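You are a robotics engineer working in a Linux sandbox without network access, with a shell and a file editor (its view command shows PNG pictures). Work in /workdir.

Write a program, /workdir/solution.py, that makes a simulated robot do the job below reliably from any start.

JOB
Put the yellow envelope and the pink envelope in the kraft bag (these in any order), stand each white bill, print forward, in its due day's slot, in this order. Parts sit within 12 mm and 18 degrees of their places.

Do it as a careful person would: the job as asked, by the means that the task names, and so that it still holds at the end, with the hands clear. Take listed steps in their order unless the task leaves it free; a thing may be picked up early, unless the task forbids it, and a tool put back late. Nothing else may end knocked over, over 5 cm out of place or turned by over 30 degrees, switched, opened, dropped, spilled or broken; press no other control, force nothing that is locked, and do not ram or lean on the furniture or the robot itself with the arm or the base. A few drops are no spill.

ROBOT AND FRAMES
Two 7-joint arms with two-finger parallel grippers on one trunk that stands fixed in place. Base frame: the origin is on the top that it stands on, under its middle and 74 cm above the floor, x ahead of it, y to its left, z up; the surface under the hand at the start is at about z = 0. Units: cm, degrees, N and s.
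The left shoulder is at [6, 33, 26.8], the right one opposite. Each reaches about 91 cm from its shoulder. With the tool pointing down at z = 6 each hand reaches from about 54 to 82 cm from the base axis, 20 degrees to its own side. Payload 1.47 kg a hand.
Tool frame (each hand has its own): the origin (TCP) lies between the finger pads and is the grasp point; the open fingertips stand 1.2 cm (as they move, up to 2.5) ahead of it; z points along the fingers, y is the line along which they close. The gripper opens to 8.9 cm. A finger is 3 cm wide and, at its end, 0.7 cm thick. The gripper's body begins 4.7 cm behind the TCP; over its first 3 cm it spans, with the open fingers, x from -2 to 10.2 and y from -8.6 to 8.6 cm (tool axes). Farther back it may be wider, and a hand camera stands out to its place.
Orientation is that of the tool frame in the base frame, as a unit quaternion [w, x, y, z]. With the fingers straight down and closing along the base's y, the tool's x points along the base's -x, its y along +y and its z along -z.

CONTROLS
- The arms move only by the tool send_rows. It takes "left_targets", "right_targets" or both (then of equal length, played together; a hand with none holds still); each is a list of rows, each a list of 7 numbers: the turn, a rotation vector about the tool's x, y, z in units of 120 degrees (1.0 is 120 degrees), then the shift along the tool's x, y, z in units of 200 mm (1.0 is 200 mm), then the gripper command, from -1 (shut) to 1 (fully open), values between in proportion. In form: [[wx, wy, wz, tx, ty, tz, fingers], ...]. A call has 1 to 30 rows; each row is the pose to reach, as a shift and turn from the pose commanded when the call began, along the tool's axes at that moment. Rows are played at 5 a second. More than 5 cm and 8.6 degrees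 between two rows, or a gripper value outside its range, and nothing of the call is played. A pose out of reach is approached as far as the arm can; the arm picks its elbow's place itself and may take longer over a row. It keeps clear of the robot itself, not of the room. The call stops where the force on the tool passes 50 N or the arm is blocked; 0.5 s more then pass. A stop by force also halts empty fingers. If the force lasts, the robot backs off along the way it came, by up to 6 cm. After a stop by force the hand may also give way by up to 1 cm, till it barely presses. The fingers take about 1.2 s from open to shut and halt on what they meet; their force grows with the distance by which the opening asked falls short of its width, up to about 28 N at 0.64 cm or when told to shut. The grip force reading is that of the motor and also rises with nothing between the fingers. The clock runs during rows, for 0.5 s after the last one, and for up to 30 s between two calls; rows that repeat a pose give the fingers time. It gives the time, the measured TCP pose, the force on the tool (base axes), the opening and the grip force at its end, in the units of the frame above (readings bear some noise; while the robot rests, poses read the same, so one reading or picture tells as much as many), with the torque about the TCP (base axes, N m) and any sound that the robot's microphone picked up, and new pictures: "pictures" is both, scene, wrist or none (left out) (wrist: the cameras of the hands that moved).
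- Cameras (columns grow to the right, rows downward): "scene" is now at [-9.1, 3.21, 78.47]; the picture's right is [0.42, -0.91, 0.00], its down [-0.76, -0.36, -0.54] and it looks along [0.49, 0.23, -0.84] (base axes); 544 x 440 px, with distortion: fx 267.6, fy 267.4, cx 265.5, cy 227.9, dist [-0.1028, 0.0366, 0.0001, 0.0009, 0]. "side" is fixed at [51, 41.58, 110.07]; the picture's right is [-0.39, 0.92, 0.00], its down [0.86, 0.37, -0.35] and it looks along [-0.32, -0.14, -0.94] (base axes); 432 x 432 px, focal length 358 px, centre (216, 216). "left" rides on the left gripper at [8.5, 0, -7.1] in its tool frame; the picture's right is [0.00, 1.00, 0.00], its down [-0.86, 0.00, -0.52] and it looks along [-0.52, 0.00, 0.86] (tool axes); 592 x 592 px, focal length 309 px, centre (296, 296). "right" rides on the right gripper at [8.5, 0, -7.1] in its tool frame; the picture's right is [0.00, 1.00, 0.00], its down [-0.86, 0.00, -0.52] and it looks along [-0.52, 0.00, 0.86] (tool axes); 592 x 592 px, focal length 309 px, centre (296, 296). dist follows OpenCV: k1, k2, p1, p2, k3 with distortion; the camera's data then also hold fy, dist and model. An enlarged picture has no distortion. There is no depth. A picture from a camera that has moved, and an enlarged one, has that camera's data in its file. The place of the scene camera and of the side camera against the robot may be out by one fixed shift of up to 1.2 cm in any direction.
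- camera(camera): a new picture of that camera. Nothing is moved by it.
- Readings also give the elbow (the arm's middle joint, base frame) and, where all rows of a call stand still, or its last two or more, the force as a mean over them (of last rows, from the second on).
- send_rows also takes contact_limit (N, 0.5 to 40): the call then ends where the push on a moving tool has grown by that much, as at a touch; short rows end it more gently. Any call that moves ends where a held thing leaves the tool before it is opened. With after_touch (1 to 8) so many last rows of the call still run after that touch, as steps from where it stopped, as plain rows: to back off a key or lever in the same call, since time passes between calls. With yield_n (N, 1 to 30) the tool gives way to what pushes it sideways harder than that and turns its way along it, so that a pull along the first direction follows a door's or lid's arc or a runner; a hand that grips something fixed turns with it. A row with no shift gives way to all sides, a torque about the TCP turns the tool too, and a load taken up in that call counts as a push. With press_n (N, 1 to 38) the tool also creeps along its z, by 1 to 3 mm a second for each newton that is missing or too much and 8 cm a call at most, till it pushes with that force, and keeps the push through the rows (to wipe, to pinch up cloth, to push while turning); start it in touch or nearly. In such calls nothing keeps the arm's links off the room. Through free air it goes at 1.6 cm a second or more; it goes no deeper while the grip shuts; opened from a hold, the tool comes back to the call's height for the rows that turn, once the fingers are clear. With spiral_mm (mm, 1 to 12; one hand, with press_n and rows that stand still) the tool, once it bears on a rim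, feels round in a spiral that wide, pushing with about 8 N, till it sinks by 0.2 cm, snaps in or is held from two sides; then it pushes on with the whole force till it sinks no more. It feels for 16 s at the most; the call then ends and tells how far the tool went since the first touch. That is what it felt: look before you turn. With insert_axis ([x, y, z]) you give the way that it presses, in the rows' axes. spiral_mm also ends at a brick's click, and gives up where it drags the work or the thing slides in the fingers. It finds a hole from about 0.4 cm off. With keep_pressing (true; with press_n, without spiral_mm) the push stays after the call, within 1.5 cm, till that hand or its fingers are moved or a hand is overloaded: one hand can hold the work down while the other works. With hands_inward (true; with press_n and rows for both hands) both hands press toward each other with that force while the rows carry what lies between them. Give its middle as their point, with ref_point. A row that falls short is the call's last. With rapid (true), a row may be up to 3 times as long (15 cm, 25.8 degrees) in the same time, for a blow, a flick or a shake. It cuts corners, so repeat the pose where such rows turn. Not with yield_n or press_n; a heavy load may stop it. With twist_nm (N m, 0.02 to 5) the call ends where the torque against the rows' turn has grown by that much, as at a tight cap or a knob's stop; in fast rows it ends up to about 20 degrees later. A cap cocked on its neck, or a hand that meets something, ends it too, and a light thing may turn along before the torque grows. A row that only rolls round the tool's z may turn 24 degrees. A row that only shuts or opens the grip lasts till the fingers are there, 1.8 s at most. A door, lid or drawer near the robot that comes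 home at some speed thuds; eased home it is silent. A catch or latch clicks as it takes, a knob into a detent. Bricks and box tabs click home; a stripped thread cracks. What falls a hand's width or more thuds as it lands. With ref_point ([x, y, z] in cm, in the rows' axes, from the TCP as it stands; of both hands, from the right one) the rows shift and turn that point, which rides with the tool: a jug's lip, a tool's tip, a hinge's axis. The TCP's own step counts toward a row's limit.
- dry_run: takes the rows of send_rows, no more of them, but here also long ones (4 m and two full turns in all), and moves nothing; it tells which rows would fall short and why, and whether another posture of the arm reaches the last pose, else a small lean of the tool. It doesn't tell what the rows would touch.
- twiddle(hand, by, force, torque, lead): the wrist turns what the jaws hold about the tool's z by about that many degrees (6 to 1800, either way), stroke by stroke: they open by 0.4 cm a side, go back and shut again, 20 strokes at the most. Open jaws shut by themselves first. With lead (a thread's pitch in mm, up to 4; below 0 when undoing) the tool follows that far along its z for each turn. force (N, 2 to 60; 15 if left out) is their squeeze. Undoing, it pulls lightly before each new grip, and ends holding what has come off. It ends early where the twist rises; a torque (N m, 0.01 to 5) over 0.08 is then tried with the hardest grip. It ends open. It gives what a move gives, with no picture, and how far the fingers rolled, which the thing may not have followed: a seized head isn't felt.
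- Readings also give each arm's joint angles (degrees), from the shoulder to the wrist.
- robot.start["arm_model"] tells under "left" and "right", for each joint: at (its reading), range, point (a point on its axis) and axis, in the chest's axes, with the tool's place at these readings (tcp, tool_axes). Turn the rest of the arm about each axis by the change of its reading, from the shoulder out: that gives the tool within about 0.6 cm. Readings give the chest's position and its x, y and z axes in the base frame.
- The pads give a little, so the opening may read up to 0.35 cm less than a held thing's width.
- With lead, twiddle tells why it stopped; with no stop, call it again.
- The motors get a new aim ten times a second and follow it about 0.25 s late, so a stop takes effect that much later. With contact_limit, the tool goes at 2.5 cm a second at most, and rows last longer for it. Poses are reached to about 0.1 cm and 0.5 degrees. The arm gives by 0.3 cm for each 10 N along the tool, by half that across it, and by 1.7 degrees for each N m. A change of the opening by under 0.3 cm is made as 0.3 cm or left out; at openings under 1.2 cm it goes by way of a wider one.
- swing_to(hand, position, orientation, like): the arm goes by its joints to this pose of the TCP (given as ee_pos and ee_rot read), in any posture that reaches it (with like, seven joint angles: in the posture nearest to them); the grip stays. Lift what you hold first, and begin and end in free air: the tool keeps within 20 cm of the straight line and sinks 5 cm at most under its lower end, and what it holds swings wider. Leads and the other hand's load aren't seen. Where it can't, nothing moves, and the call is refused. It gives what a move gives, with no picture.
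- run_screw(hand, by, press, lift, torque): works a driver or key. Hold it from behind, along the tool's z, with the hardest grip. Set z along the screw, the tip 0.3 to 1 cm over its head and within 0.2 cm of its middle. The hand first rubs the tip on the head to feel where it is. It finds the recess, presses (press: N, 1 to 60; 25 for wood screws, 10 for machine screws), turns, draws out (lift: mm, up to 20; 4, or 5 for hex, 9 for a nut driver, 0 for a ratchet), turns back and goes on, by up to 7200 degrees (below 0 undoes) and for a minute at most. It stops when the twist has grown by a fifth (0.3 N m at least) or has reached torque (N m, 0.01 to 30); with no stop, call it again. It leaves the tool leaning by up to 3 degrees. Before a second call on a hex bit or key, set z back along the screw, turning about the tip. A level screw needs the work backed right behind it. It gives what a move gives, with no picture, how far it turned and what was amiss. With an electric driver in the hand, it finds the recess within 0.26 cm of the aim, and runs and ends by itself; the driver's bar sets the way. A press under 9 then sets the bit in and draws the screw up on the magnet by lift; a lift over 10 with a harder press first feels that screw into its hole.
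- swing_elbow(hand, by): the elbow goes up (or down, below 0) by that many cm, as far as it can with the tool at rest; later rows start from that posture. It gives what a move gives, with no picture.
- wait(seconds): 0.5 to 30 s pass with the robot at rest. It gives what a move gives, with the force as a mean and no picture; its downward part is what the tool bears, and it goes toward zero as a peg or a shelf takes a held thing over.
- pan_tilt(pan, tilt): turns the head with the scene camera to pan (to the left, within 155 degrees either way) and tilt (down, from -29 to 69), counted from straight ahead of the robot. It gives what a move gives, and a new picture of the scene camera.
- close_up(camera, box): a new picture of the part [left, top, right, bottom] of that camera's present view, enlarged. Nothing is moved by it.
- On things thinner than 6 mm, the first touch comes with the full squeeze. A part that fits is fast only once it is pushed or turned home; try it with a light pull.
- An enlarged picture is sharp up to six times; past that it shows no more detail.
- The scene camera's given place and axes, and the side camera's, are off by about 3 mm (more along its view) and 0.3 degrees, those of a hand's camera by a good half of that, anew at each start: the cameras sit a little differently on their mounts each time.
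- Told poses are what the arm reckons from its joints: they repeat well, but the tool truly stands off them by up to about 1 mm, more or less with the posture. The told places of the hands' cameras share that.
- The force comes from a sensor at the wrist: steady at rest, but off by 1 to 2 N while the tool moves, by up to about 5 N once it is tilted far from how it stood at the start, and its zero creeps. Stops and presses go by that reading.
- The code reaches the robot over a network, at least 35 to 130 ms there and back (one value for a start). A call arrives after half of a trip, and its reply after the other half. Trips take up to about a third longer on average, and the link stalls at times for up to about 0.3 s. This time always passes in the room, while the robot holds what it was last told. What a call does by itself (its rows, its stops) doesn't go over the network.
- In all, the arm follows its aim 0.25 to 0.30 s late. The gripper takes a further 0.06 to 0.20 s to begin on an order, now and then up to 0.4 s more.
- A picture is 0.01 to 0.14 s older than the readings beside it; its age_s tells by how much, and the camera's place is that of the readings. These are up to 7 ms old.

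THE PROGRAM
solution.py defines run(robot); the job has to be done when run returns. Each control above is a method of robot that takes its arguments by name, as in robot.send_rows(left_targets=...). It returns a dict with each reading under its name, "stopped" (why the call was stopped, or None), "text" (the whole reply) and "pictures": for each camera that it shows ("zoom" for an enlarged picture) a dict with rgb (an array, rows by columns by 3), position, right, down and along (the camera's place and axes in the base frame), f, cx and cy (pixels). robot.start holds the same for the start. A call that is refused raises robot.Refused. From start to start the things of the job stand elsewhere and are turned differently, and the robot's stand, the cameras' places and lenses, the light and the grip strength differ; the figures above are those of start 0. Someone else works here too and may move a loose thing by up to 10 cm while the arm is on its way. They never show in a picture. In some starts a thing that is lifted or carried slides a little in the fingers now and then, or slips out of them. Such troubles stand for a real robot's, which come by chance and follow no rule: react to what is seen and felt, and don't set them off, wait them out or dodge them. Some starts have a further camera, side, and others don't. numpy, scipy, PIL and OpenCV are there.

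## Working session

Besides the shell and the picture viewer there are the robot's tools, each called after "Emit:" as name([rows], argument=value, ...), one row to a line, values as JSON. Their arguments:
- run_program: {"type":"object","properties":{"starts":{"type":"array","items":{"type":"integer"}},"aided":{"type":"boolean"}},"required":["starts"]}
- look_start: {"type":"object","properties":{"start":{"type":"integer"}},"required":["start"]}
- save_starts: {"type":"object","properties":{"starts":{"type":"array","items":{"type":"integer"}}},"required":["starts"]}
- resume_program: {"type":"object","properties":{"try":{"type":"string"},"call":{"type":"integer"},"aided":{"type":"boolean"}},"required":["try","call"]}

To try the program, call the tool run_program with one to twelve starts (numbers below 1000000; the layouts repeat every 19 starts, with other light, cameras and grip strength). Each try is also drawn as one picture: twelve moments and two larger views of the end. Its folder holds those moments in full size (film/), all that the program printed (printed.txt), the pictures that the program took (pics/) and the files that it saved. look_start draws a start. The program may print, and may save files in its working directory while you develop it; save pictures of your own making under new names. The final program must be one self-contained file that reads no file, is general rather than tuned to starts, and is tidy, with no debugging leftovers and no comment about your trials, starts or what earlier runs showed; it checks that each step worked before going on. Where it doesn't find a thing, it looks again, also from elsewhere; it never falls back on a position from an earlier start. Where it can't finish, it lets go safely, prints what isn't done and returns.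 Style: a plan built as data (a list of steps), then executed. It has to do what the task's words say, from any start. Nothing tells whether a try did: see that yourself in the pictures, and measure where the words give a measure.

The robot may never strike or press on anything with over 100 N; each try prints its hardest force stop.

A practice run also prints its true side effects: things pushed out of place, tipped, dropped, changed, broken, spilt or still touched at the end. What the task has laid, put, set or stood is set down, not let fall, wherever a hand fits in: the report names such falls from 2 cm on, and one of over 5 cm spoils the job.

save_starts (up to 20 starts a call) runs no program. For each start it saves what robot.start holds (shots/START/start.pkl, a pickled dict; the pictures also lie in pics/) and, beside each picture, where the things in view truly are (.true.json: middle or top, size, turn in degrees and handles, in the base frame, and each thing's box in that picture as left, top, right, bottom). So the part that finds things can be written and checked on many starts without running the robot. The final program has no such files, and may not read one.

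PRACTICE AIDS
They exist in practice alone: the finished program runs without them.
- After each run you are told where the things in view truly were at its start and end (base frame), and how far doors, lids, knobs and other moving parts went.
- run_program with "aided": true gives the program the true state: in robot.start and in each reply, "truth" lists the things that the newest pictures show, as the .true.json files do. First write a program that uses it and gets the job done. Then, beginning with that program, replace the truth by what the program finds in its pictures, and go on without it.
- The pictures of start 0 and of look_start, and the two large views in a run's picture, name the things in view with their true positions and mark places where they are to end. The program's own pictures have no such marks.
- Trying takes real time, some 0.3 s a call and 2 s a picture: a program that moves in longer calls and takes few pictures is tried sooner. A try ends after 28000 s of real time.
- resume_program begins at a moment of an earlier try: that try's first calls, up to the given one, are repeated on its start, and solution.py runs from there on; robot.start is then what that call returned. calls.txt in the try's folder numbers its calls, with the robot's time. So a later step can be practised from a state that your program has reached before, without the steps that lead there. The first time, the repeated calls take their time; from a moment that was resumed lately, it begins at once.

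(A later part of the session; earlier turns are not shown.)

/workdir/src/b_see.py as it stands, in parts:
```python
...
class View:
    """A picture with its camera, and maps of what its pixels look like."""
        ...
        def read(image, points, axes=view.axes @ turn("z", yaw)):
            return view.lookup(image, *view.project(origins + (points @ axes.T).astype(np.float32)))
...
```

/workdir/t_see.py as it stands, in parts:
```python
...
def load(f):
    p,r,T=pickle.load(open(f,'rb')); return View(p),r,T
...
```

```bash
cd /workdir; cat src/c_act.py; cat dev_log.py; cat t_see.py
```

```text
# ---------------------------------------------------------------- moving

FULL_OPENING, NARROW, SHUT = 8.9, 0.75, 0.0
TRAVEL_Z = 31.0
ROWS_PER_CALL, ROW_SHIFT, ROW_TURN = 18, 4.5, 8.0
SHOULDERS = {"left": Place(6, 33), "right": Place(6, -33)}


class Trouble(Exception):
    """A step didn't work."""


class Hand:
    """One arm with its gripper and its camera. A pose is a position and the tool's axes."""

    def __init__(self, robot, side):
        self.robot, self.side = robot, side
        self.reading = robot.start
        self.opening = FULL_OPENING
        self.symmetry = np.zeros(len(MIRROR_SHIFTS))

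    @property
    def position(self):
        return np.array(self.reading[f"{self.side}_ee_pos"], float)

    @property
    def axes(self):
        w, x, y, z = self.reading[f"{self.side}_ee_rot"]
        return Rotation.from_quat([x, y, z, w]).as_matrix()

    @property
    def holds(self):
        return self.opening == SHUT and self.reading[f"{self.side}_gripper_width"] > 0.05

    def distance_to(self, place):
        return np.hypot(place.x - SHOULDERS[self.side].x, place.y - SHOULDERS[self.side].y)

    def play(self, states, **options):
        """Send one row for each position, axes and opening; tells whether the call ran to its end."""
        rows = [[*Rotation.from_matrix(self.axes.T @ axes).as_rotvec(degrees=True) / 120,
                 *self.axes.T @ (position - self.position) / 20, 2 * opening / FULL_OPENING - 1]
                for position, axes, opening in states]
        self.reading = self.robot.send_rows(**{f"{self.side}_targets": np.array(rows).tolist()}, **options)
        self.opening = states[-1][2]
        return not self.reading["stopped"]

    def glide(self, *poses, **options):
        """Go through the poses in straight lines and come to rest; tells whether nothing stopped the hand."""
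        states, position, axes = [], self.position, self.axes
        for goal, goal_axes in poses:
            spin = Rotation.from_matrix(axes.T @ goal_axes).as_rotvec(degrees=True)
            count = int(max(np.linalg.norm(goal - position) / ROW_SHIFT, np.linalg.norm(spin) / ROW_TURN)) + 1
            states += [(position + share * (goal - position),
                        axes @ Rotation.from_rotvec(share * spin, degrees=True).as_matrix(), self.opening)
                       for share in np.arange(1, count + 1) / count]
            position, axes = goal, goal_axes
        states.append(states[-1])
        return all(self.play(states[first:first + ROWS_PER_CALL], **options)
                   for first in range(0, len(states), ROWS_PER_CALL))

    def move(self, *poses, slack=1.0):
        """Go through free air, to within slack of the last pose."""
        if not self.glide(*poses):
            raise Trouble(f"the {self.side} hand was stopped: {self.reading['stopped']}")
        if np.linalg.norm(self.position - poses[-1][0]) > slack:
            raise Trouble(f"the {self.side} hand fell short of its goal")

    def feel(self, pose, force):
        """Go slowly toward the pose until something is touched; tells how far the hand stays from it."""
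        self.glide(pose, contact_limit=force)
        return np.linalg.norm(self.position - pose[0])

    def grip(self, opening):
        if opening != self.opening:
            self.play([(self.position, self.axes, opening)])

    def rise(self):
        """Draw back along the fingers, gently at first, to where all things pass under a held envelope."""
        if self.position[2] < TRAVEL_Z - 4:
            back = self.axes[:, 2] / self.axes[2, 2]
            self.move(*[(self.position + height * back, self.axes) for height in (1.5, 3, TRAVEL_Z - self.position[2])])

    def swing(self, position, axes, posture):
        x, y, z, w = Rotation.from_matrix(axes).as_quat().tolist()
        self.reading = self.robot.swing_to(hand=self.side, position=position, orientation=[w, x, y, z], like=posture)
        if np.linalg.norm(self.position - position) > 2:
            raise Trouble(f"the {self.side} hand didn't get to its starting pose")

    def look(self, box=None):
        """A picture, whole or enlarged. The fingers in it tell how far the camera sits off the middle."""
        if box is None:
            view = View(self.robot.camera(camera=self.side)["pictures"][self.side])
            if self.opening == NARROW:
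                self.symmetry += mirror_scores(view, self.position, self.axes)
        else:
            view = View(self.robot.close_up(camera=self.side, box=box)["pictures"]["zoom"])
        view.position -= MIRROR_SHIFTS[self.symmetry.argmax()] * self.axes[:, 1]
        return view


# ---------------------------------------------------------------- the job

# Where each hand starts, and the joint angles that keep its elbow up.
STARTING_POSES = {"right": ([36, -24, 42], [12, -29, 3, 112, 1, 97, -75]),
                  "left": ([32, 30, 42], [-9, -39, 9, 118, 5, 100, 89])}

# From where things are looked at; each list is tried in turn. The hand's points are given in the thing's place.
HEAD_TURNS = [(8, 56), (-12, 60), (28, 60), (8, 44)]
ORGANIZER_VANTAGES = [(0, 4, TRAVEL_Z), (0, 4, 42), (-5, 0, 38), (5, 7, 38)]
BAG_VANTAGES = [(0, 5, 42), (0, 8, 46), (-5, 2, 46), (5, 2, 46)]
HOLDER_VANTAGES = [(0, 0.5, 42), (-8, -3, 45), (8, -3, 45)]
READING_VANTAGES = [(-14, 0, 39), (-12, -3, 40), (-14, -2, 42)]
EDGE_VANTAGES = [(1.5, 28), (0.5, 32), (1.5, 36)]

# Where the bag is far from the left hand, that hand passes envelopes to the right one by way of this slot.
RELAY_SLOT = 1

# How far below its top edge an envelope is held, and how it leans on its way into a slot.
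GRASP_DEPTH, ENTRY_LEAN = 0.6, 7.0

# Laying an envelope down in the bag: its foot rests by one wall while its top sinks back on a finger.
# The rows are its lean, its foot's distance from the bag's middle, the opening, the tool's lean and
# how far the fingertips reach past its top.
LAY_DOWN = [(26, 45, 60, 72, 80), (6.7, 7.3, 7.8, 8.1, 8.2), (1.3, 3, 4, 4.5, 4.5), (22, 17, 8, 3, 0),
            (2.2, 2.0, 1.7, 1.2, 0.8)]


def lay_down_states(bag, way):
    states = []
    for lean in np.linspace(28, 79, 21):
        foot, opening, tool_lean, overlap = (np.interp(lean, LAY_DOWN[0], row) for row in LAY_DOWN[1:])
        top = bag.at([-way * foot, 0, 0]) + HEIGHT * bag.upward(way * lean)
        axes = bag.tool(way * tool_lean)
        fingertips = 2.5 - 0.016 * opening ** 2
        states.append((top + axes @ [0, -way * opening / 2, overlap - fingertips], axes, opening))
    return states + [(bag.at([-way * 0.3, 0, z]), axes, opening) for z in (5, 7, 7)]


@dataclass
class Envelope:
    """One piece of mail. where is "holder", "slot" or "bag": the place to look for it if no hand has it."""
    colour: str
    compartment: int
    day: int = 0
    where: str = "holder"

    @property
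    def slot(self):
        return int(np.searchsorted(LAST_DAY_OF_SLOT, self.day)) if self.day else RELAY_SLOT

    def __str__(self):
        return f"bill due on day {self.day}" if self.day else f"{self.colour} envelope"


class Desk:
    """The robot's hands, what it knows about the things before it, and the steps of the job."""

    def __init__(self, robot):
        self.robot = robot
        self.left, self.right = Hand(robot, "left"), Hand(robot, "right")
        self.organizer = self.bag = self.holder = None
        self.mail = []
        self.last_taken = None

    # Finding things

    def raise_hands(self):
        for hand in (self.right, self.left):
            position, posture = STARTING_POSES[hand.side]
            hand.swing(position, Place(0, 0).tool(), posture)
            hand.grip(NARROW)

    def survey(self):
        """Spot the organizer and the bag with the head camera."""
        for pan, tilt in HEAD_TURNS:
            view = View(self.robot.pan_tilt(pan=pan, tilt=tilt)["pictures"]["scene"])
            self.organizer = self.organizer or spot_organizer(view)
            self.bag = self.bag or spot_bag(view)
            if self.organizer and self.bag:
                return
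        raise Trouble("the bag isn't in view" if self.organizer else "the organizer isn't in view")

    @staticmethod
    def home_in(hand, name, place, vantages, fit):
        """Hover over a thing and follow it until it shows where it was expected; gives its place."""
        for vantage in vantages:
            for _ in range(3):
                hand.move((place.at(vantage), place.tool()), slack=4)
                found = fit(hand.look(), place)
                if found is None:
                    break
                if found.gap(place) < 2:
                    return found
                place = found
        raise Trouble(f"the {name} can't be found")

    def find_organizer(self, hand):
        self.organizer = self.home_in(hand, "organizer", self.organizer, ORGANIZER_VANTAGES, fit_organizer)

    def find_bag(self, hand):
        self.bag = self.home_in(hand, "bag", self.bag, BAG_VANTAGES, fit_bag)

    def filled_compartments(self):
        taken = {envelope.compartment for envelope in self.mail if envelope.where != "holder"}
        return [k for k in range(COMPARTMENTS) if k not in taken]

    def find_holder(self):
        """Search where the holder was last seen, or else to the left of the organizer."""
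        self.holder = self.home_in(
            self.left, "letter holder", self.holder or self.organizer.shifted(2, 33), HOLDER_VANTAGES,
            lambda view, start: fit_holder(view, start, self.filled_compartments(), self.organizer))

    def read_mail(self):
        """Tell the coloured envelopes from the bills and read the due days, from more sides while in doubt."""
        self.find_holder()
        edges = [holder_edge(self.holder, k) for k in range(COMPARTMENTS)]
        readings = []
        for vantage in READING_VANTAGES:
            self.left.move((self.holder.at(vantage), self.holder.tool()))
            view = self.left.look()
            colours = tell_colours(view, edges)
            if colours.count("yellow") != 1 or colours.count("pink") != 1:
                continue
            adverts = [Envelope(colour, k) for k, colour in enumerate(colours) if colour != "white"]
            bills = [k for k, colour in enumerate(colours) if colour == "white"]
            reading = []
            for group in np.array_split(bills, 3):
                close = self.left.look(view.box(np.concatenate([date_patch(edges[k]) for k in group])))
                reading += [day_scores(close, edges[k]) for k in group]
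            readings.append(reading)
            scores = np.mean(readings, axis=0)
            second, best = np.sort(scores)[:, -2:].T
            if best.min() > 0.7 and ((best - second).min() > 0.02 or vantage == READING_VANTAGES[-1]):
                self.mail = adverts + [Envelope("white", k, int(day) + 1) for k, day in zip(bills, scores.argmax(1))]
                return
        raise Trouble("the mail can't be read")

    @staticmethod
    def sight(hand, edge, fit):
        """Look down an envelope's plane, from several heights if need be; gives its top edge or None."""
        for along, z in EDGE_VANTAGES:
            hand.move(edge.grasp(z - edge.height, along))
            found = fit(hand.look(), edge)
            if found:
                return found
        return None

    def sight_in_holder(self, envelope):
        def fit(view, edge):
            if miscount(view, self.holder, self.filled_compartments()):
                return None
            edge = fit_top_edge(view, edge, envelope.colour)
            return edge and fit_left_end(view, edge, envelope.colour)

        return self.sight(self.left, holder_edge(self.holder, envelope.compartment), fit)

    def sight_in_slot(self, hand, envelope):
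        """Look for it leaning back, then upright, then forward unless another envelope leans there."""
        crowded = any(other.where == "slot" and other.slot == envelope.slot - 1 for other in self.mail)
        for behind in (TOP_BEHIND, 0.3) if crowded else (TOP_BEHIND, 0.3, -TOP_BEHIND):
            edge = self.sight(hand, slot_edge(self.organizer, envelope.slot, behind),
                              lambda view, expected: fit_top_edge(view, expected, envelope.colour))
            if edge:
                top = self.organizer.local(edge.place.at([0, 0, 0]))
                return replace(edge, lean=lean_in_slot(top[0] - SLOT_X[envelope.slot]))
        return None

    def stands(self, envelope):
        edge = self.sight_in_slot(self.left, envelope)
        return edge is not None and edge.lean > -5

    def find_edge(self, hand, envelope):
        if envelope.where == "holder":
            edge = self.sight_in_holder(envelope)
            if edge is None:
                self.find_holder()
                edge = self.sight_in_holder(envelope)
        else:
            self.find_organizer(hand)
            edge = self.sight_in_slot(hand, envelope)
        if edge is None:
            raise Trouble(f"the {envelope} isn't in the {envelope.where}")
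        return edge

    # Taking and setting down

    def make_room(self, hand, place):
        """Have the other hand wait well to the side of where this one is going to work."""
        if hand is self.left:
            other, position = self.right, np.array([36, min(-24, place.y - 30), 40])
        else:
            other, position = self.left, np.array([32, max(30, place.y + 30), 34])
        if np.linalg.norm(other.position - position) > 3:
            other.move((position, Place(0, 0).tool()))

    def take(self, hand, envelope):
        """Pinch an envelope by the middle of its top edge and lift it out of the holder or its slot."""
        for _ in range(2):
            hand.rise()
            edge = self.find_edge(hand, envelope)
            hand.move(edge.grasp(11), edge.grasp(5.5))
            view = hand.look()
            if trace_edge(view, edge).place.gap(edge.place) < 0.35:
                break
        else:
            edge = fit_top_edge(view, edge, envelope.colour) or edge
            hand.move(edge.grasp(5.5))
        if hand.feel(edge.grasp(-GRASP_DEPTH), 4) > 0.8:
            raise Trouble(f"the fingers met something above the {envelope}")
        self.last_taken = envelope
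        hand.grip(SHUT)
        hand.rise()
        if not hand.holds:
            raise Trouble(f"the {envelope} isn't in the fingers")

    @staticmethod
    def lower_into(hand, edge):
        """Lower the held envelope into the slot under this edge until it touches; tells whether it is down."""
        slot, floor = edge.place.shifted(x=-TOP_BEHIND), edge.height - TOP_ABOVE

        def pose(z):
            return slot.at([(z - floor - PIVOT) * np.tan(np.radians(ENTRY_LEAN)), 0, z]), slot.tool(ENTRY_LEAN)

        hand.rise()
        hand.move(pose(TRAVEL_Z))
        hand.move(pose(floor + 19.5), pose(floor + 17))
        hand.feel(pose(floor + 7.5), 3)
        return hand.position[2] < floor + HEIGHT - GRASP_DEPTH + 2.6

    def stand_in_slot(self, hand, envelope):
        self.find_organizer(hand)
        envelope.where = "slot"
        if not any(self.lower_into(hand, slot_edge(self.organizer.shifted(y=aside), envelope.slot))
                   for aside in (0, 0.4, -0.4)):
            raise Trouble(f"the {envelope} doesn't go into its slot")
        hand.grip(NARROW)
        hand.rise()

    def lay_in_bag(self, hand, envelope, way):
        """Set the envelope's foot down by the bag's near wall (way 1) or far wall (way -1) and ease it flat."""
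        lean = way * LAY_DOWN[3][0]
        for _ in range(2):
            hand.rise()
            self.find_bag(hand)
            envelope.where = "bag"
            entry = self.bag.at([-way * 6.4, 0, 0.5]) + (HEIGHT - GRASP_DEPTH) * self.bag.upward(lean)
            axes = self.bag.tool(lean)
            hand.move((entry + 19.5 * UP, axes))
            if hand.feel((entry, axes), 3) > 2.8:
                raise Trouble(f"the {envelope} doesn't go into the bag")
            if by_bag_wall(hand.look(), self.bag, way):
                break
        hand.play([(hand.position, axes, LAY_DOWN[2][0])] + lay_down_states(self.bag, way))
        hand.grip(NARROW)
        hand.rise()

    # Whole steps, each of which can be tried again after trouble

    def file(self, envelope):
        """Stand an envelope in its slot with the left hand and see that it stands there."""
        self.make_room(self.left, self.organizer)
        if not self.left.holds:
            if envelope.where == "slot" and self.stands(envelope):
                return
            self.take(self.left, envelope)
        self.stand_in_slot(self.left, envelope)
        if not self.stands(envelope):
            raise Trouble(f"the {envelope} doesn't stand in its slot")

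    def discard(self, hand, envelope, way):
        """Lay an envelope in the bag and see that it lies there."""
        self.make_room(hand, self.bag if hand is self.left else self.organizer)
        if envelope.where != "bag" and not hand.holds:
            self.take(hand, envelope)
        if hand.holds:
            self.lay_in_bag(hand, envelope, way)
        self.find_bag(hand)
        if not lies_in_bag(hand.look(), self.bag, envelope.colour):
            raise Trouble(f"the {envelope} doesn't lie in the bag")

    def check_bills(self):
        """See that all bills still stand in their slots, and stand any that doesn't anew."""
        self.find_organizer(self.left)
        view = self.left.look()
        for bill in self.mail:
            if bill.day and edge_strength(view, slot_edge(self.organizer, bill.slot)) < 0.3:
                self.file(bill)

    def back_off(self):
        """Lift both hands clear, and ready the empty ones for the next pinch."""
        for hand in (self.left, self.right):
            hand.rise()
            if hand.opening != FULL_OPENING and not hand.holds:
                hand.grip(NARROW)

    def let_go(self):
        """Put a held envelope back where the hand got it, and leave the hands clear."""
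        for hand in (self.left, self.right):
            if hand.holds:
                envelope = self.last_taken
                self.lower_into(hand, holder_edge(self.holder, envelope.compartment) if hand is self.left
                                else slot_edge(self.organizer, envelope.slot))
                hand.grip(NARROW)
                hand.rise()


# ---------------------------------------------------------------- the plan

ATTEMPTS = 3


def looking_plan(desk):
    """Steps are tuples of a description, an action and its arguments."""
    return [("raise the hands", desk.raise_hands),
            ("find the organizer and the bag", desk.survey),
            ("find the mail and read it", desk.read_mail)]


def sorting_plan(desk):
    adverts = [envelope for envelope in desk.mail if not envelope.day]
    bills = sorted((envelope for envelope in desk.mail if envelope.day), key=lambda bill: bill.day)
    hand = desk.left if desk.left.distance_to(desk.bag) < desk.right.distance_to(desk.organizer) else desk.right
    plan = []
    # The two envelopes go down by opposite walls, so that their nudges to the bag cancel.
    for envelope, way in zip(adverts, (1, -1)):
        if hand is desk.right:
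            plan.append((f"pass the {envelope} to the right hand", desk.file, envelope))
        plan.append((f"put the {envelope} in the bag", desk.discard, hand, envelope, way))
    plan += [(f"stand the {bill} in its slot", desk.file, bill) for bill in bills]
    return plan + [("check the bills", desk.check_bills)]


def attempt(desk, description, action, *arguments):
    try:
        desk.back_off()
        action(*arguments)
        return True
    except (Trouble, desk.robot.Refused) as trouble:
        print(f"Trying to {description}: {trouble}")
        return False


def execute(desk, plan):
    """Do the steps in their order; gives the descriptions of those that aren't done."""
    for index, step in enumerate(plan):
        if not any(attempt(desk, *step) for _ in range(ATTEMPTS)):
            return [description for description, *_ in plan[index:]]
    return []


def run(robot):
    desk = Desk(robot)
    undone = execute(desk, looking_plan(desk))
    undone = undone + ["sort the mail"] if undone else execute(desk, sorting_plan(desk))
    undone += execute(desk, [("let go and leave the hands clear", desk.let_go)])
    print("Not done: " + "; ".join(undone) if undone else "The mail is sorted.")


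# ---- development only
def _wrap(cls, name, after):
    f = getattr(cls, name)
    def g(*a, **k):
        r = f(*a, **k); after(r, *a); return r
    setattr(cls, name, g)
_LOG = open("log.txt", "w")
def _log(*a): print(*a, file=_LOG, flush=True)
def _r(p): return None if p is None else np.round([p.x, p.y, p.yaw], 2).tolist() if isinstance(p, Place) else _r(p.place)
_wrap(Hand, "play", lambda r, h, st: _log(h.reading["time"], h.side, len(st), h.reading[h.side + "_ee_pos"], "F", h.reading[h.side + "_wrist_force"], "w", h.reading[h.side + "_gripper_width"], "short %.2f" % np.linalg.norm(h.position - st[-1][0]), (h.reading["stopped"] or "")[:60], [l for l in h.reading["text"].split("\n") if "sound" in l or "heard" in l]))
for _n in ("fit_organizer", "fit_bag", "fit_holder", "fit_top_edge", "fit_left_end", "trace_edge", "spot_bag", "spot_organizer"):
    def _mk(n, f):
        def g(*a, **k):
            r = f(*a, **k); _log("   ", n, _r(r)); return r
        return g
    globals()[_n] = _mk(_n, globals()[_n])
_attempt = attempt
def attempt(desk, d, *a):
    _log("STEP", d); return _attempt(desk, d, *a)
_ds = day_scores
def day_scores(v, e):
    r = _ds(v, e); o = np.argsort(r)[::-1]; _log("    day", o[0] + 1, "%.3f" % r[o[0]], o[1] + 1, "%.3f" % (r[o[0]] - r[o[1]])); return r
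_es = Desk.check_bills
def _cb(self):
    _es(self); v = self.left.look(); _log("    strengths", [round(float(edge_strength(v, slot_edge(self.organizer, k))), 2) for k in range(9)])
Desk.check_bills = _cb
_bw = by_bag_wall
def by_bag_wall(view, bag, way):
    _log("    wall %.2f" % view.sample(view.brown, bag.at(grid([-way * BAG_X], np.arange(0, 10), np.arange(3, 8)))).mean()); return _bw(view, bag, way)
_lb = lies_in_bag
def lies_in_bag(view, bag, colour):
    _log("    inbag %.2f" % np.percentile(view.sample(view.paper(colour), bag.at(grid(around(6, 1), around(9, 1), [0.3]))), 65)); return _lb(view, bag, colour)
import pickle,glob,sys,time,json
exec(open('src/a_head.py').read()+open('src/b_see.py').read()+open('src/c_act.py').read())
np.set_printoptions(linewidth=220,precision=2,suppress=True)
def load(f):
    p,r,T=pickle.load(open(f,'rb')); return View(p),r,T
def tplace(t): return Place(t['centre'][0],t['centre'][1],t.get('yaw',-90)+90)
def tbag(T):
    t=T['kraft bag']; y=t.get('yaw',0); return Place(*t['centre'][:2],y-90*round(y/90))
def tedge(t):
    pl=tplace(t); return pl.shifted(x=5.25*np.sin(np.radians(t['tilt'])))
def tholder(T):
    P=[tedge(T[n]).shifted(x=-2.2*(k-5)) for k,n in enumerate(NAMES)]
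    return Place(np.mean([p.x for p in P]),np.mean([p.y for p in P]),P[0].yaw)
NAMES=['yellow envelope','pink envelope']+[n+' bill' for n in 'gas water cable rent insurance power phone gym dentist'.split()]
DAYS=[0,0,20,9,28,1,23,15,5,16,11]
def err(a,t): return np.r_[t.local([a.x,a.y,0])[:2],a.yaw-t.yaw].round(2) if a else np.full(3,np.nan)
RUNS=sorted(glob.glob('runs/008_*')+glob.glob('runs/012_*'))
def files(tag): return [f for d in RUNS for f in sorted(glob.glob(f'{d}/*_{tag}.pkl'))]
def one(d,tag): return (sorted(glob.glob(f'{d}/*_{tag}.pkl'))+[None])[0]
def col(n): return 'white' if 'bill' in n else n.split()[0]
```

```bash
cd /workdir; ls runs/020_start43/pics | head -50; sed -n 40,66p runs/020_start43/log.txt
```

```text
000_left.json
000_left.png
000_right.json
000_right.png
000_scene.json
000_scene.png
000_side.json
000_side.png
006_scene.json
006_scene.png
008_left.json
008_left.png
010_left.json
010_left.png
012_left.json
012_left.png
013_zoom.json
013_zoom.png
015_zoom.json
015_zoom.png
016_zoom.json
016_zoom.png
019_left.json
019_left.png
021_left.json
021_left.png
028_left.json
028_left.png
037_left.json
037_left.png
041_right.json
041_right.png
043_right.json
043_right.png
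045_right.json
045_right.png
052_right.json
052_right.png
054_right.json
054_right.png
056_right.json
056_right.png
058_right.json
058_right.png
061_right.json
061_right.png
063_right.json
063_right.png
065_right.json
065_right.png
38.6 left 2 [22.42, 1.08, 27.72] F [-0.3, 0.1, 0.0] w 0.79 short 0.10  []
    trace_edge [20.14, -0.39, -0.27]
    fit_top_edge [20.14, -0.39, -0.27]
STEP put the yellow envelope in the bag
40.9 left 8 [31.97, 30.13, 33.92] F [0.0, -0.1, -0.1] w 0.79 short 0.16  []
43.5 right 10 [25.92, 3.7, 31.0] F [0.0, 0.3, -0.1] w 0.77 short 0.11  []
    fit_organizer [25.72, 0.04, 0.07]
44.9 right 3 [22.28, 1.47, 27.84] F [-0.1, 0.3, 0.1] w 0.77 short 0.07  []
    trace_edge [20.09, 0.03, 0.07]
    fit_top_edge [20.09, 0.03, 0.07]
46.6 right 5 [21.02, 0.06, 17.47] F [-0.2, 0.4, 0.1] w 0.77 short 0.04  []
    trace_edge [20.15, 0.03, -0.03]
50.0 right 3 [19.96, 0.01, 11.44] F [-0.1, 0.1, -0.2] w 0.77 short 0.05  []
51.2 right 1 [19.98, 0.02, 11.44] F [0.6, 0.4, -0.1] w 0.17 short 0.02  []
53.2 right 7 [23.47, 0.04, 31.03] F [-0.2, 0.3, -0.2] w 0.17 short 0.16  []
55.4 right 8 [33.05, -26.96, 42.14] F [-0.2, 0.2, -0.1] w 0.17 short 0.15  []
    fit_bag None
56.7 right 3 [33.0, -23.95, 46.02] F [-0.1, 0.3, -0.1] w 0.17 short 0.05  []
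    fit_bag None
58.2 right 3 [27.95, -30.03, 45.92] F [-0.2, 0.3, 0.0] w 0.17 short 0.10  []
    fit_bag None
59.7 right 4 [38.05, -30.02, 45.96] F [-0.1, 0.1, 0.0] w 0.17 short 0.07  []
    fit_bag None
STEP put the yellow envelope in the bag
61.1 right 3 [33.02, -26.92, 42.02] F [-0.1, -0.3, -0.2] w 0.17 short 0.08  []
    fit_bag None
62.4 right 3 [32.98, -24.05, 46.01] F [0.1, 0.4, -0.3] w 0.17 short 0.05  []
```

```bash
cd /workdir; cat > t13.py <<'E'
exec(open('t_see.py').read())
from PIL import Image
def pic(path):
    j=json.load(open(path+'.json')); j['rgb']=np.array(Image.open(path+'.png').convert('RGB')); return View(j)
if __name__=='__main__':
    ims=[]
    for n in ('052_right','054_right','006_scene'):
        v=pic('runs/020_start43/pics/'+n)
        a=cv2.resize(v.picture['rgb'],(592,592)); b=cv2.resize(np.dstack([v.brown*255]*3).astype(np.uint8),(592,592))
        ims.append(np.vstack([a,b]))
    Image.fromarray(np.hstack(ims)).save('my/s43.png')
E
python3 t13.py; cat runs/020_start43/pics/052_right.json
```

```text
{"position": [32.87, -18.38, 49.23], "right": [1.0, 0.0008, -0.0027], "down": [0.0021, -0.8532, 0.5216], "along": [-0.0019, -0.5216, -0.8532], "f": 309.0, "cx": 296.0, "cy": 296.0, "age_s": 0.045}
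```

View /workdir/my/s43.png

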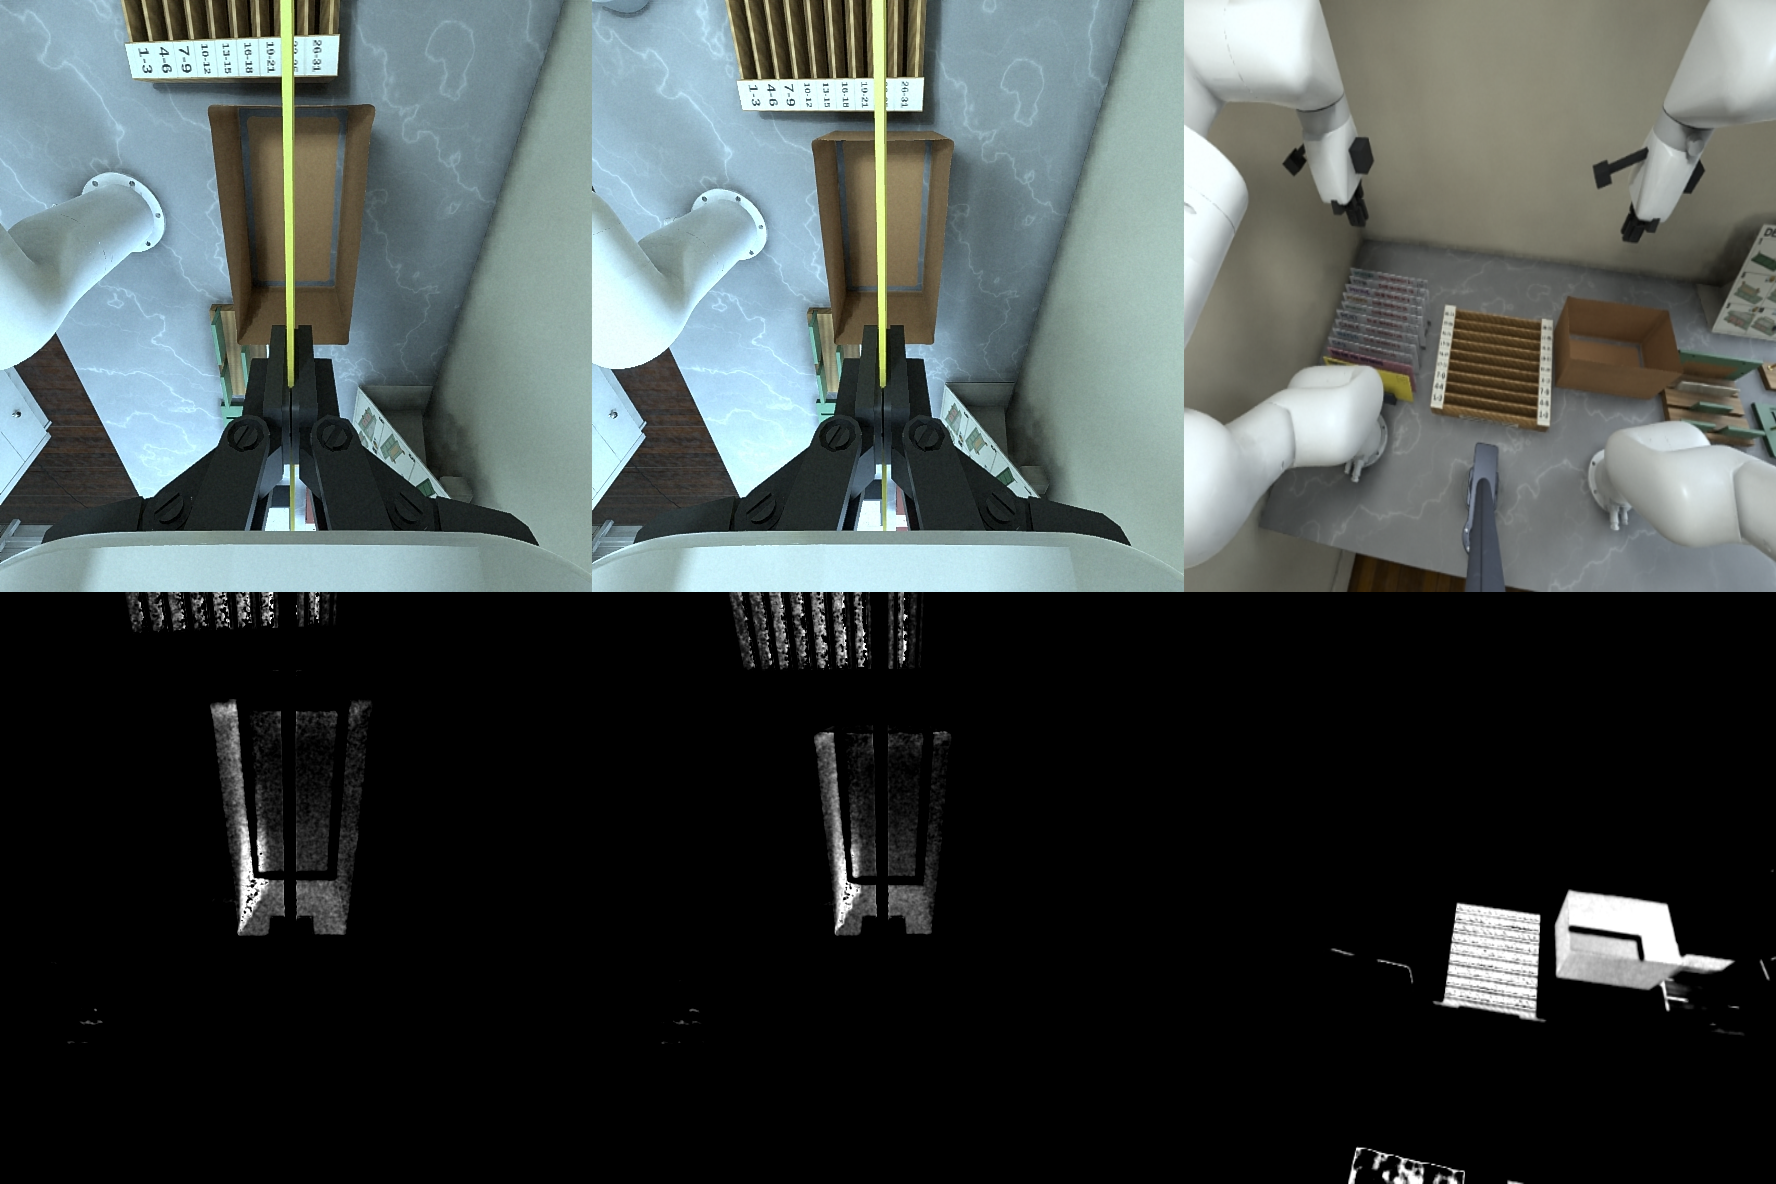

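```bash
cd /workdir; cat > t14.py <<'E'
exec(open('t13.py').read().split("if __name__")[0])
import os
rows=[]
for s in range(0,38):
    d=pickle.load(open(f'shots/{s}/start.pkl','rb')) if os.path.exists(f'shots/{s}/start.pkl') else None
    if d is None: continue
    out=[s]
    for cam in ('left','right','scene'):
        rgb=d['pictures'][cam]['rgb'].astype(np.float32)+8
        L=np.log(cv2.GaussianBlur(rgb,(0,0),1.5))
        med=np.median(np.stack([L[...,0]-L[...,1],L[...,2]-L[...,1]],-1).reshape(-1,2),0)
        if cam!='scene':
            b=L[560:590,150:450].reshape(-1,3); body=[np.median(b[:,0]-b[:,1]),np.median(b[:,2]-b[:,1]),np.exp(np.median(b[:,1]))/100]
        else: body=[]
        out+=[np.round(med,2),np.round(body,2)]
    print(*out)
E
python3 t14.py
```

```text
0 [ 0.05 -0.16] [ 0.04 -0.19  1.34] [ 0.04 -0.14] [ 0.   -0.06  1.92] [ 0.07 -0.14] []
1 [ 0.08 -0.18] [ 0.05 -0.1   1.9 ] [ 0.07 -0.13] [ 0.05 -0.1   1.74] [ 0.05 -0.12] []
2 [ 0.11 -0.16] [ 0.08 -0.08  1.75] [ 0.12 -0.15] [ 0.06 -0.06  2.44] [ 0.08 -0.06] []
3 [ 0.   -0.06] [-0.01 -0.04  1.46] [ 0.01 -0.03] [-0.   -0.02  1.57] [-0.01 -0.04] []
4 [ 0.03 -0.1 ] [ 0.   -0.07  1.57] [ 0.04 -0.07] [ 0.03 -0.06  1.74] [ 0.03 -0.07] []
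5 [ 0.06 -0.11] [ 0.03 -0.04  2.25] [ 0.09 -0.13] [ 0.05 -0.04  2.46] [ 0.05 -0.06] []
6 [ 0.13 -0.22] [ 0.09 -0.13  1.37] [ 0.09 -0.19] [ 0.05 -0.11  2.07] [ 0.07 -0.15] []
7 [ 0.07 -0.16] [ 0.03 -0.07  1.83] [ 0.04 -0.09] [ 0.02 -0.06  1.53] [ 0.06 -0.1 ] []
8 [ 0.08 -0.13] [ 0.04 -0.05  1.91] [ 0.05 -0.03] [0.02 0.   2.24] [ 0.06 -0.07] []
9 [-0.09 -0.07] [-0.13  0.    1.76] [ 0.02 -0.09] [-0.01 -0.04  1.71] [-0.04 -0.04] []
10 [ 0.05 -0.14] [ 0.01 -0.08  1.25] [ 0.06 -0.1 ] [ 0.05 -0.09  1.17] [ 0.11 -0.13] []
11 [ 0.01 -0.09] [-0.01 -0.08  1.45] [ 0.11 -0.09] [ 0.09 -0.06  2.01] [ 0.   -0.08] []
12 [ 0.07 -0.09] [ 0.03 -0.05  1.89] [ 0.08 -0.1 ] [ 0.03 -0.02  2.03] [ 0.11 -0.15] []
13 [ 0.05 -0.13] [ 0.01 -0.07  1.84] [ 0.04 -0.09] [ 0.   -0.03  2.02] [ 0.04 -0.1 ] []
14 [ 0.07 -0.1 ] [ 0.04 -0.01  2.14] [ 0.05 -0.06] [ 0.02 -0.02  2.4 ] [ 0.06 -0.09] []
15 [ 0.06 -0.12] [ 0.04 -0.12  1.61] [ 0.07 -0.05] [ 0.06 -0.04  2.15] [ 0.05 -0.1 ] []
16 [ 0.03 -0.12] [ 0.   -0.07  2.2 ] [ 0.02 -0.06] [-0.01 -0.01  1.98] [ 0.04 -0.1 ] []
17 [ 0.11 -0.19] [ 0.06 -0.09  1.56] [ 0.11 -0.14] [ 0.07 -0.09  1.99] [ 0.06 -0.08] []
18 [-0.01 -0.07] [-0.04 -0.02  1.82] [-0.   -0.07] [-0.04  0.01  2.06] [-0.01 -0.02] []
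19 [ 0.   -0.06] [-0.01 -0.04  1.84] [ 0.06 -0.11] [ 0.01 -0.02  1.94] [ 0.02 -0.08] []
20 [ 0.02 -0.11] [-0.01 -0.06  1.54] [ 0.04 -0.06] [ 0.02 -0.02  1.75] [-0.04 -0.03] []
21 [ 0.08 -0.14] [ 0.05 -0.08  1.89] [ 0.06 -0.1 ] [ 0.02 -0.03  2.27] [ 0.05 -0.09] []
22 [ 0.   -0.08] [-0.03 -0.03  1.86] [-0.01 -0.05] [-0.02 -0.04  1.62] [-0.03 -0.03] []
23 [ 0.02 -0.09] [-0.01 -0.02  2.01] [ 0.02 -0.05] [ 0.   -0.03  1.76] [ 0.03 -0.05] []
24 [ 0.1  -0.22] [ 0.06 -0.12  1.84] [ 0.07 -0.2 ] [ 0.02 -0.1   1.82] [ 0.09 -0.13] []
25 [-0.01 -0.07] [-0.05  0.01  2.11] [ 0.08 -0.06] [ 0.06 -0.04  2.12] [ 0.01 -0.03] []
26 [ 0.04 -0.1 ] [ 0.02 -0.05  1.53] [ 0.03 -0.08] [ 0.01 -0.05  1.87] [ 0.02 -0.06] []
27 [ 0.08 -0.19] [ 0.04 -0.09  2.01] [ 0.09 -0.18] [ 0.04 -0.11  1.83] [ 0.03 -0.08] []
28 [ 0.09 -0.1 ] [ 0.06 -0.04  1.83] [ 0.05 -0.04] [ 0.04 -0.02  1.36] [ 0.03 -0.  ] []
29 [ 0.04 -0.11] [ 0.01 -0.06  1.77] [ 0.09 -0.11] [ 0.07 -0.08  1.8 ] [ 0.05 -0.07] []
30 [ 0.1 -0.2] [ 0.07 -0.2   1.03] [ 0.08 -0.13] [ 0.05 -0.1   1.57] [ 0.13 -0.23] []
31 [ 0.1  -0.09] [ 0.05 -0.05  1.73] [ 0.08 -0.08] [ 0.06 -0.05  1.54] [ 0.11 -0.12] []
32 [ 0.05 -0.14] [ 0.02 -0.07  1.51] [ 0.   -0.07] [-0.03 -0.03  2.  ] [ 0.03 -0.07] []
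33 [ 0.08 -0.14] [ 0.04 -0.08  1.44] [ 0.06 -0.08] [ 0.03 -0.05  1.98] [ 0.06 -0.07] []
34 [ 0.05 -0.08] [ 0.03 -0.07  1.56] [ 0.06 -0.09] [ 0.04 -0.06  1.91] [ 0.04 -0.13] []
35 [ 0.1  -0.18] [ 0.07 -0.13  1.43] [ 0.07 -0.13] [ 0.06 -0.13  1.42] [ 0.11 -0.14] []
36 [ 0.04 -0.16] [ 0.01 -0.09  1.75] [ 0.04 -0.11] [ 0.02 -0.09  2.05] [-0.   -0.06] []
37 [ 0.09 -0.17] [ 0.06 -0.1   1.68] [ 0.06 -0.11] [ 0.02 -0.04  2.56] [ 0.04 -0.1 ] []
```

```bash
cd /workdir; for s in 39 40 42 45 47 48 51 52 53; do echo "== $s"; grep -E "day |wall|inbag|strengths|None|fit_bag" runs/020_start$s/log.txt | grep -v STEP | tr '\n' ';' | sed 's/  */ /g'; echo; done
```

```text
== 39
 day 20 0.975 28 0.064; day 9 0.979 8 0.110; day 28 0.974 20 0.040; day 1 0.980 3 0.188; day 23 0.980 28 0.070; day 15 0.958 16 0.034; day 5 0.972 6 0.080; day 16 0.963 10 0.044; day 11 0.971 13 0.103; fit_bag [42.79, -27.56, 0.17]; wall 0.00; fit_bag [42.8, -27.57, 0.17]; wall 0.00; fit_bag [41.65, -27.52, 1.5]; inbag 0.36; fit_bag [41.65, -27.53, 1.33]; wall 1.00; fit_bag [42.35, -27.52, 1.5]; inbag 0.39; strengths [0.96, 0.95, 0.86, 0.89, 0.67, 0.69, 0.7, 0.54, 0.39];
== 40
 day 20 0.975 28 0.064; day 9 0.970 8 0.102; day 28 0.968 20 0.040; day 1 0.977 3 0.189; day 23 0.976 28 0.071; day 15 0.955 16 0.036; day 5 0.965 6 0.079; day 16 0.961 10 0.044; day 11 0.970 13 0.105; fit_bag [37.86, -22.26, 0.5]; wall 0.00; fit_bag [37.86, -22.31, 0.33]; wall 0.00; fit_bag [36.85, -22.34, 0.67]; inbag 0.37; fit_bag [36.89, -22.27, 0.67]; wall 0.97; fit_bag [37.8, -22.31, 1.33]; inbag 0.37; strengths [0.93, 0.92, 0.85, 0.92, 0.64, 0.72, 0.7, 0.52, 0.35];
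== 42
 day 20 0.974 28 0.064; day 9 0.974 8 0.106; day 28 0.973 20 0.040; day 1 0.974 3 0.180; day 23 0.980 28 0.070; day 15 0.957 16 0.034; day 5 0.969 6 0.076; day 16 0.960 15 0.044; day 11 0.968 13 0.103; fit_bag [42.85, -27.47, 0.5]; wall 0.00; fit_bag [42.85, -27.47, 0.5]; wall 0.00; fit_bag [41.87, -25.38, 0.83]; fit_bag [41.87, -27.13, 0.67]; inbag 0.37; fit_bag [41.85, -27.53, 0.67]; wall 1.00; fit_bag [43.29, -27.52, 1.5]; inbag 0.39; strengths [0.93, 0.9, 0.8, 0.9, 0.66, 0.8, 0.71, 0.56, 0.47];
== 45
 day 20 0.969 28 0.066; day 9 0.977 8 0.118; day 28 0.969 20 0.036; day 1 0.977 3 0.184; day 23 0.974 28 0.070; day 15 0.956 16 0.039; day 5 0.961 6 0.072; day 16 0.959 10 0.045; day 11 0.969 13 0.105; fit_bag [42.9, -27.17, 0.33]; wall 0.00; fit_bag [42.9, -27.13, 0.5]; wall 0.00; fit_bag [41.78, -25.03, 0.83]; fit_bag [41.78, -26.74, 0.33]; inbag 0.37; fit_bag [41.83, -27.2, 0.67]; wall 1.00; fit_bag [42.74, -27.2, 1.67]; inbag 0.38; strengths [0.88, 0.86, 0.81, 0.89, 0.53, 0.62, 0.5, 0.4, 0.32];
== 47
 day 20 0.974 28 0.065; day 9 0.977 8 0.113; day 28 0.973 20 0.039; day 1 0.976 3 0.184; day 23 0.979 28 0.070; day 15 0.952 16 0.034; day 5 0.968 6 0.077; day 16 0.960 10 0.042; day 11 0.970 13 0.101; fit_bag [37.9, -32.42, 0.67]; wall 0.00; fit_bag [37.95, -32.33, 0.83]; wall 0.00; fit_bag [36.91, -32.32, 0.83]; inbag 0.37; fit_bag [37.05, -32.36, 0.33]; wall 1.00; fit_bag [38.65, -32.29, 0.5]; inbag 0.38; strengths [0.95, 0.97, 0.9, 0.94, 0.72, 0.76, 0.64, 0.41, 0.44];
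== 48
 day 20 0.973 28 0.063; day 9 0.979 8 0.109; day 28 0.974 20 0.038; day 1 0.975 3 0.182; day 23 0.973 28 0.069; day 15 0.960 16 0.040; day 5 0.972 6 0.080; day 16 0.957 10 0.041; day 11 0.965 13 0.097; fit_bag [42.79, -37.26, 0.17]; wall 0.03; fit_bag [42.74, -37.26, 0.33]; wall 0.02; fit_bag [41.74, -37.29, 0.33]; inbag 0.35; fit_bag [41.73, -37.26, 0.17]; wall 1.00; fit_bag [42.54, -36.94, 1.0]; inbag 0.38; strengths [0.88, 0.96, 0.87, 0.95, 0.73, 0.84, 0.8, 0.63, 0.56];
== 51
 day 20 0.970 28 0.064; day 9 0.973 8 0.109; day 28 0.975 20 0.039; day 1 0.981 3 0.187; day 23 0.979 28 0.071; day 15 0.959 16 0.041; day 5 0.970 6 0.081; day 16 0.962 10 0.044; day 11 0.968 13 0.103; fit_bag [37.89, -37.79, 0.33]; fit_bag [37.89, -37.15, 0.33]; wall 0.00; fit_bag [37.59, -37.16, 0.17]; wall 0.01; fit_bag [34.05, -36.91, 2.67]; fit_bag [34.05, -37.03, 2.67]; inbag 0.37; fit_bag [34.05, -36.99, 2.5]; wall 1.00; fit_bag [35.0, -36.95, 3.0]; inbag 0.37; strengths [0.94, 0.94, 0.86, 0.91, 0.7, 0.8, 0.65, 0.48, 0.37];
== 52
 day 20 0.964 28 0.065; day 9 0.978 8 0.109; day 28 0.968 26 0.036; day 1 0.982 3 0.186; day 23 0.969 28 0.069; day 15 0.952 16 0.029; day 5 0.965 6 0.072; day 16 0.961 10 0.044; day 11 0.970 13 0.105; fit_bag [42.91, -27.0, 0.5]; wall 0.00; fit_bag [42.9, -27.01, 0.5]; wall 0.00; fit_bag [41.94, -27.06, 0.5]; inbag 0.38; fit_bag [42.03, -27.06, 0.67]; wall 0.93; fit_bag [43.13, -27.1, 1.83]; inbag 0.34; strengths [0.9, 0.97, 0.93, 0.78, 0.67, 0.81, 0.81, 0.63, 0.46];
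== 53
 day 20 0.964 28 0.060; day 9 0.975 8 0.104; day 28 0.969 26 0.037; day 1 0.979 3 0.185; day 23 0.970 28 0.065; day 15 0.958 16 0.036; day 5 0.971 6 0.078; day 16 0.960 10 0.046; day 11 0.975 13 0.113; fit_bag [42.72, -7.4, 0.17]; wall 0.00; fit_bag [42.72, -7.43, 0.33]; wall 0.00; fit_bag [41.76, -7.35, 0.33]; inbag 0.36; fit_bag [41.75, -7.39, 0.33]; wall 1.00; fit_bag [42.76, -7.34, -0.67]; inbag 0.41; strengths [0.86, 0.96, 0.74, 0.57, 0.89, 0.82, 0.8, 0.72, 0.53];
```

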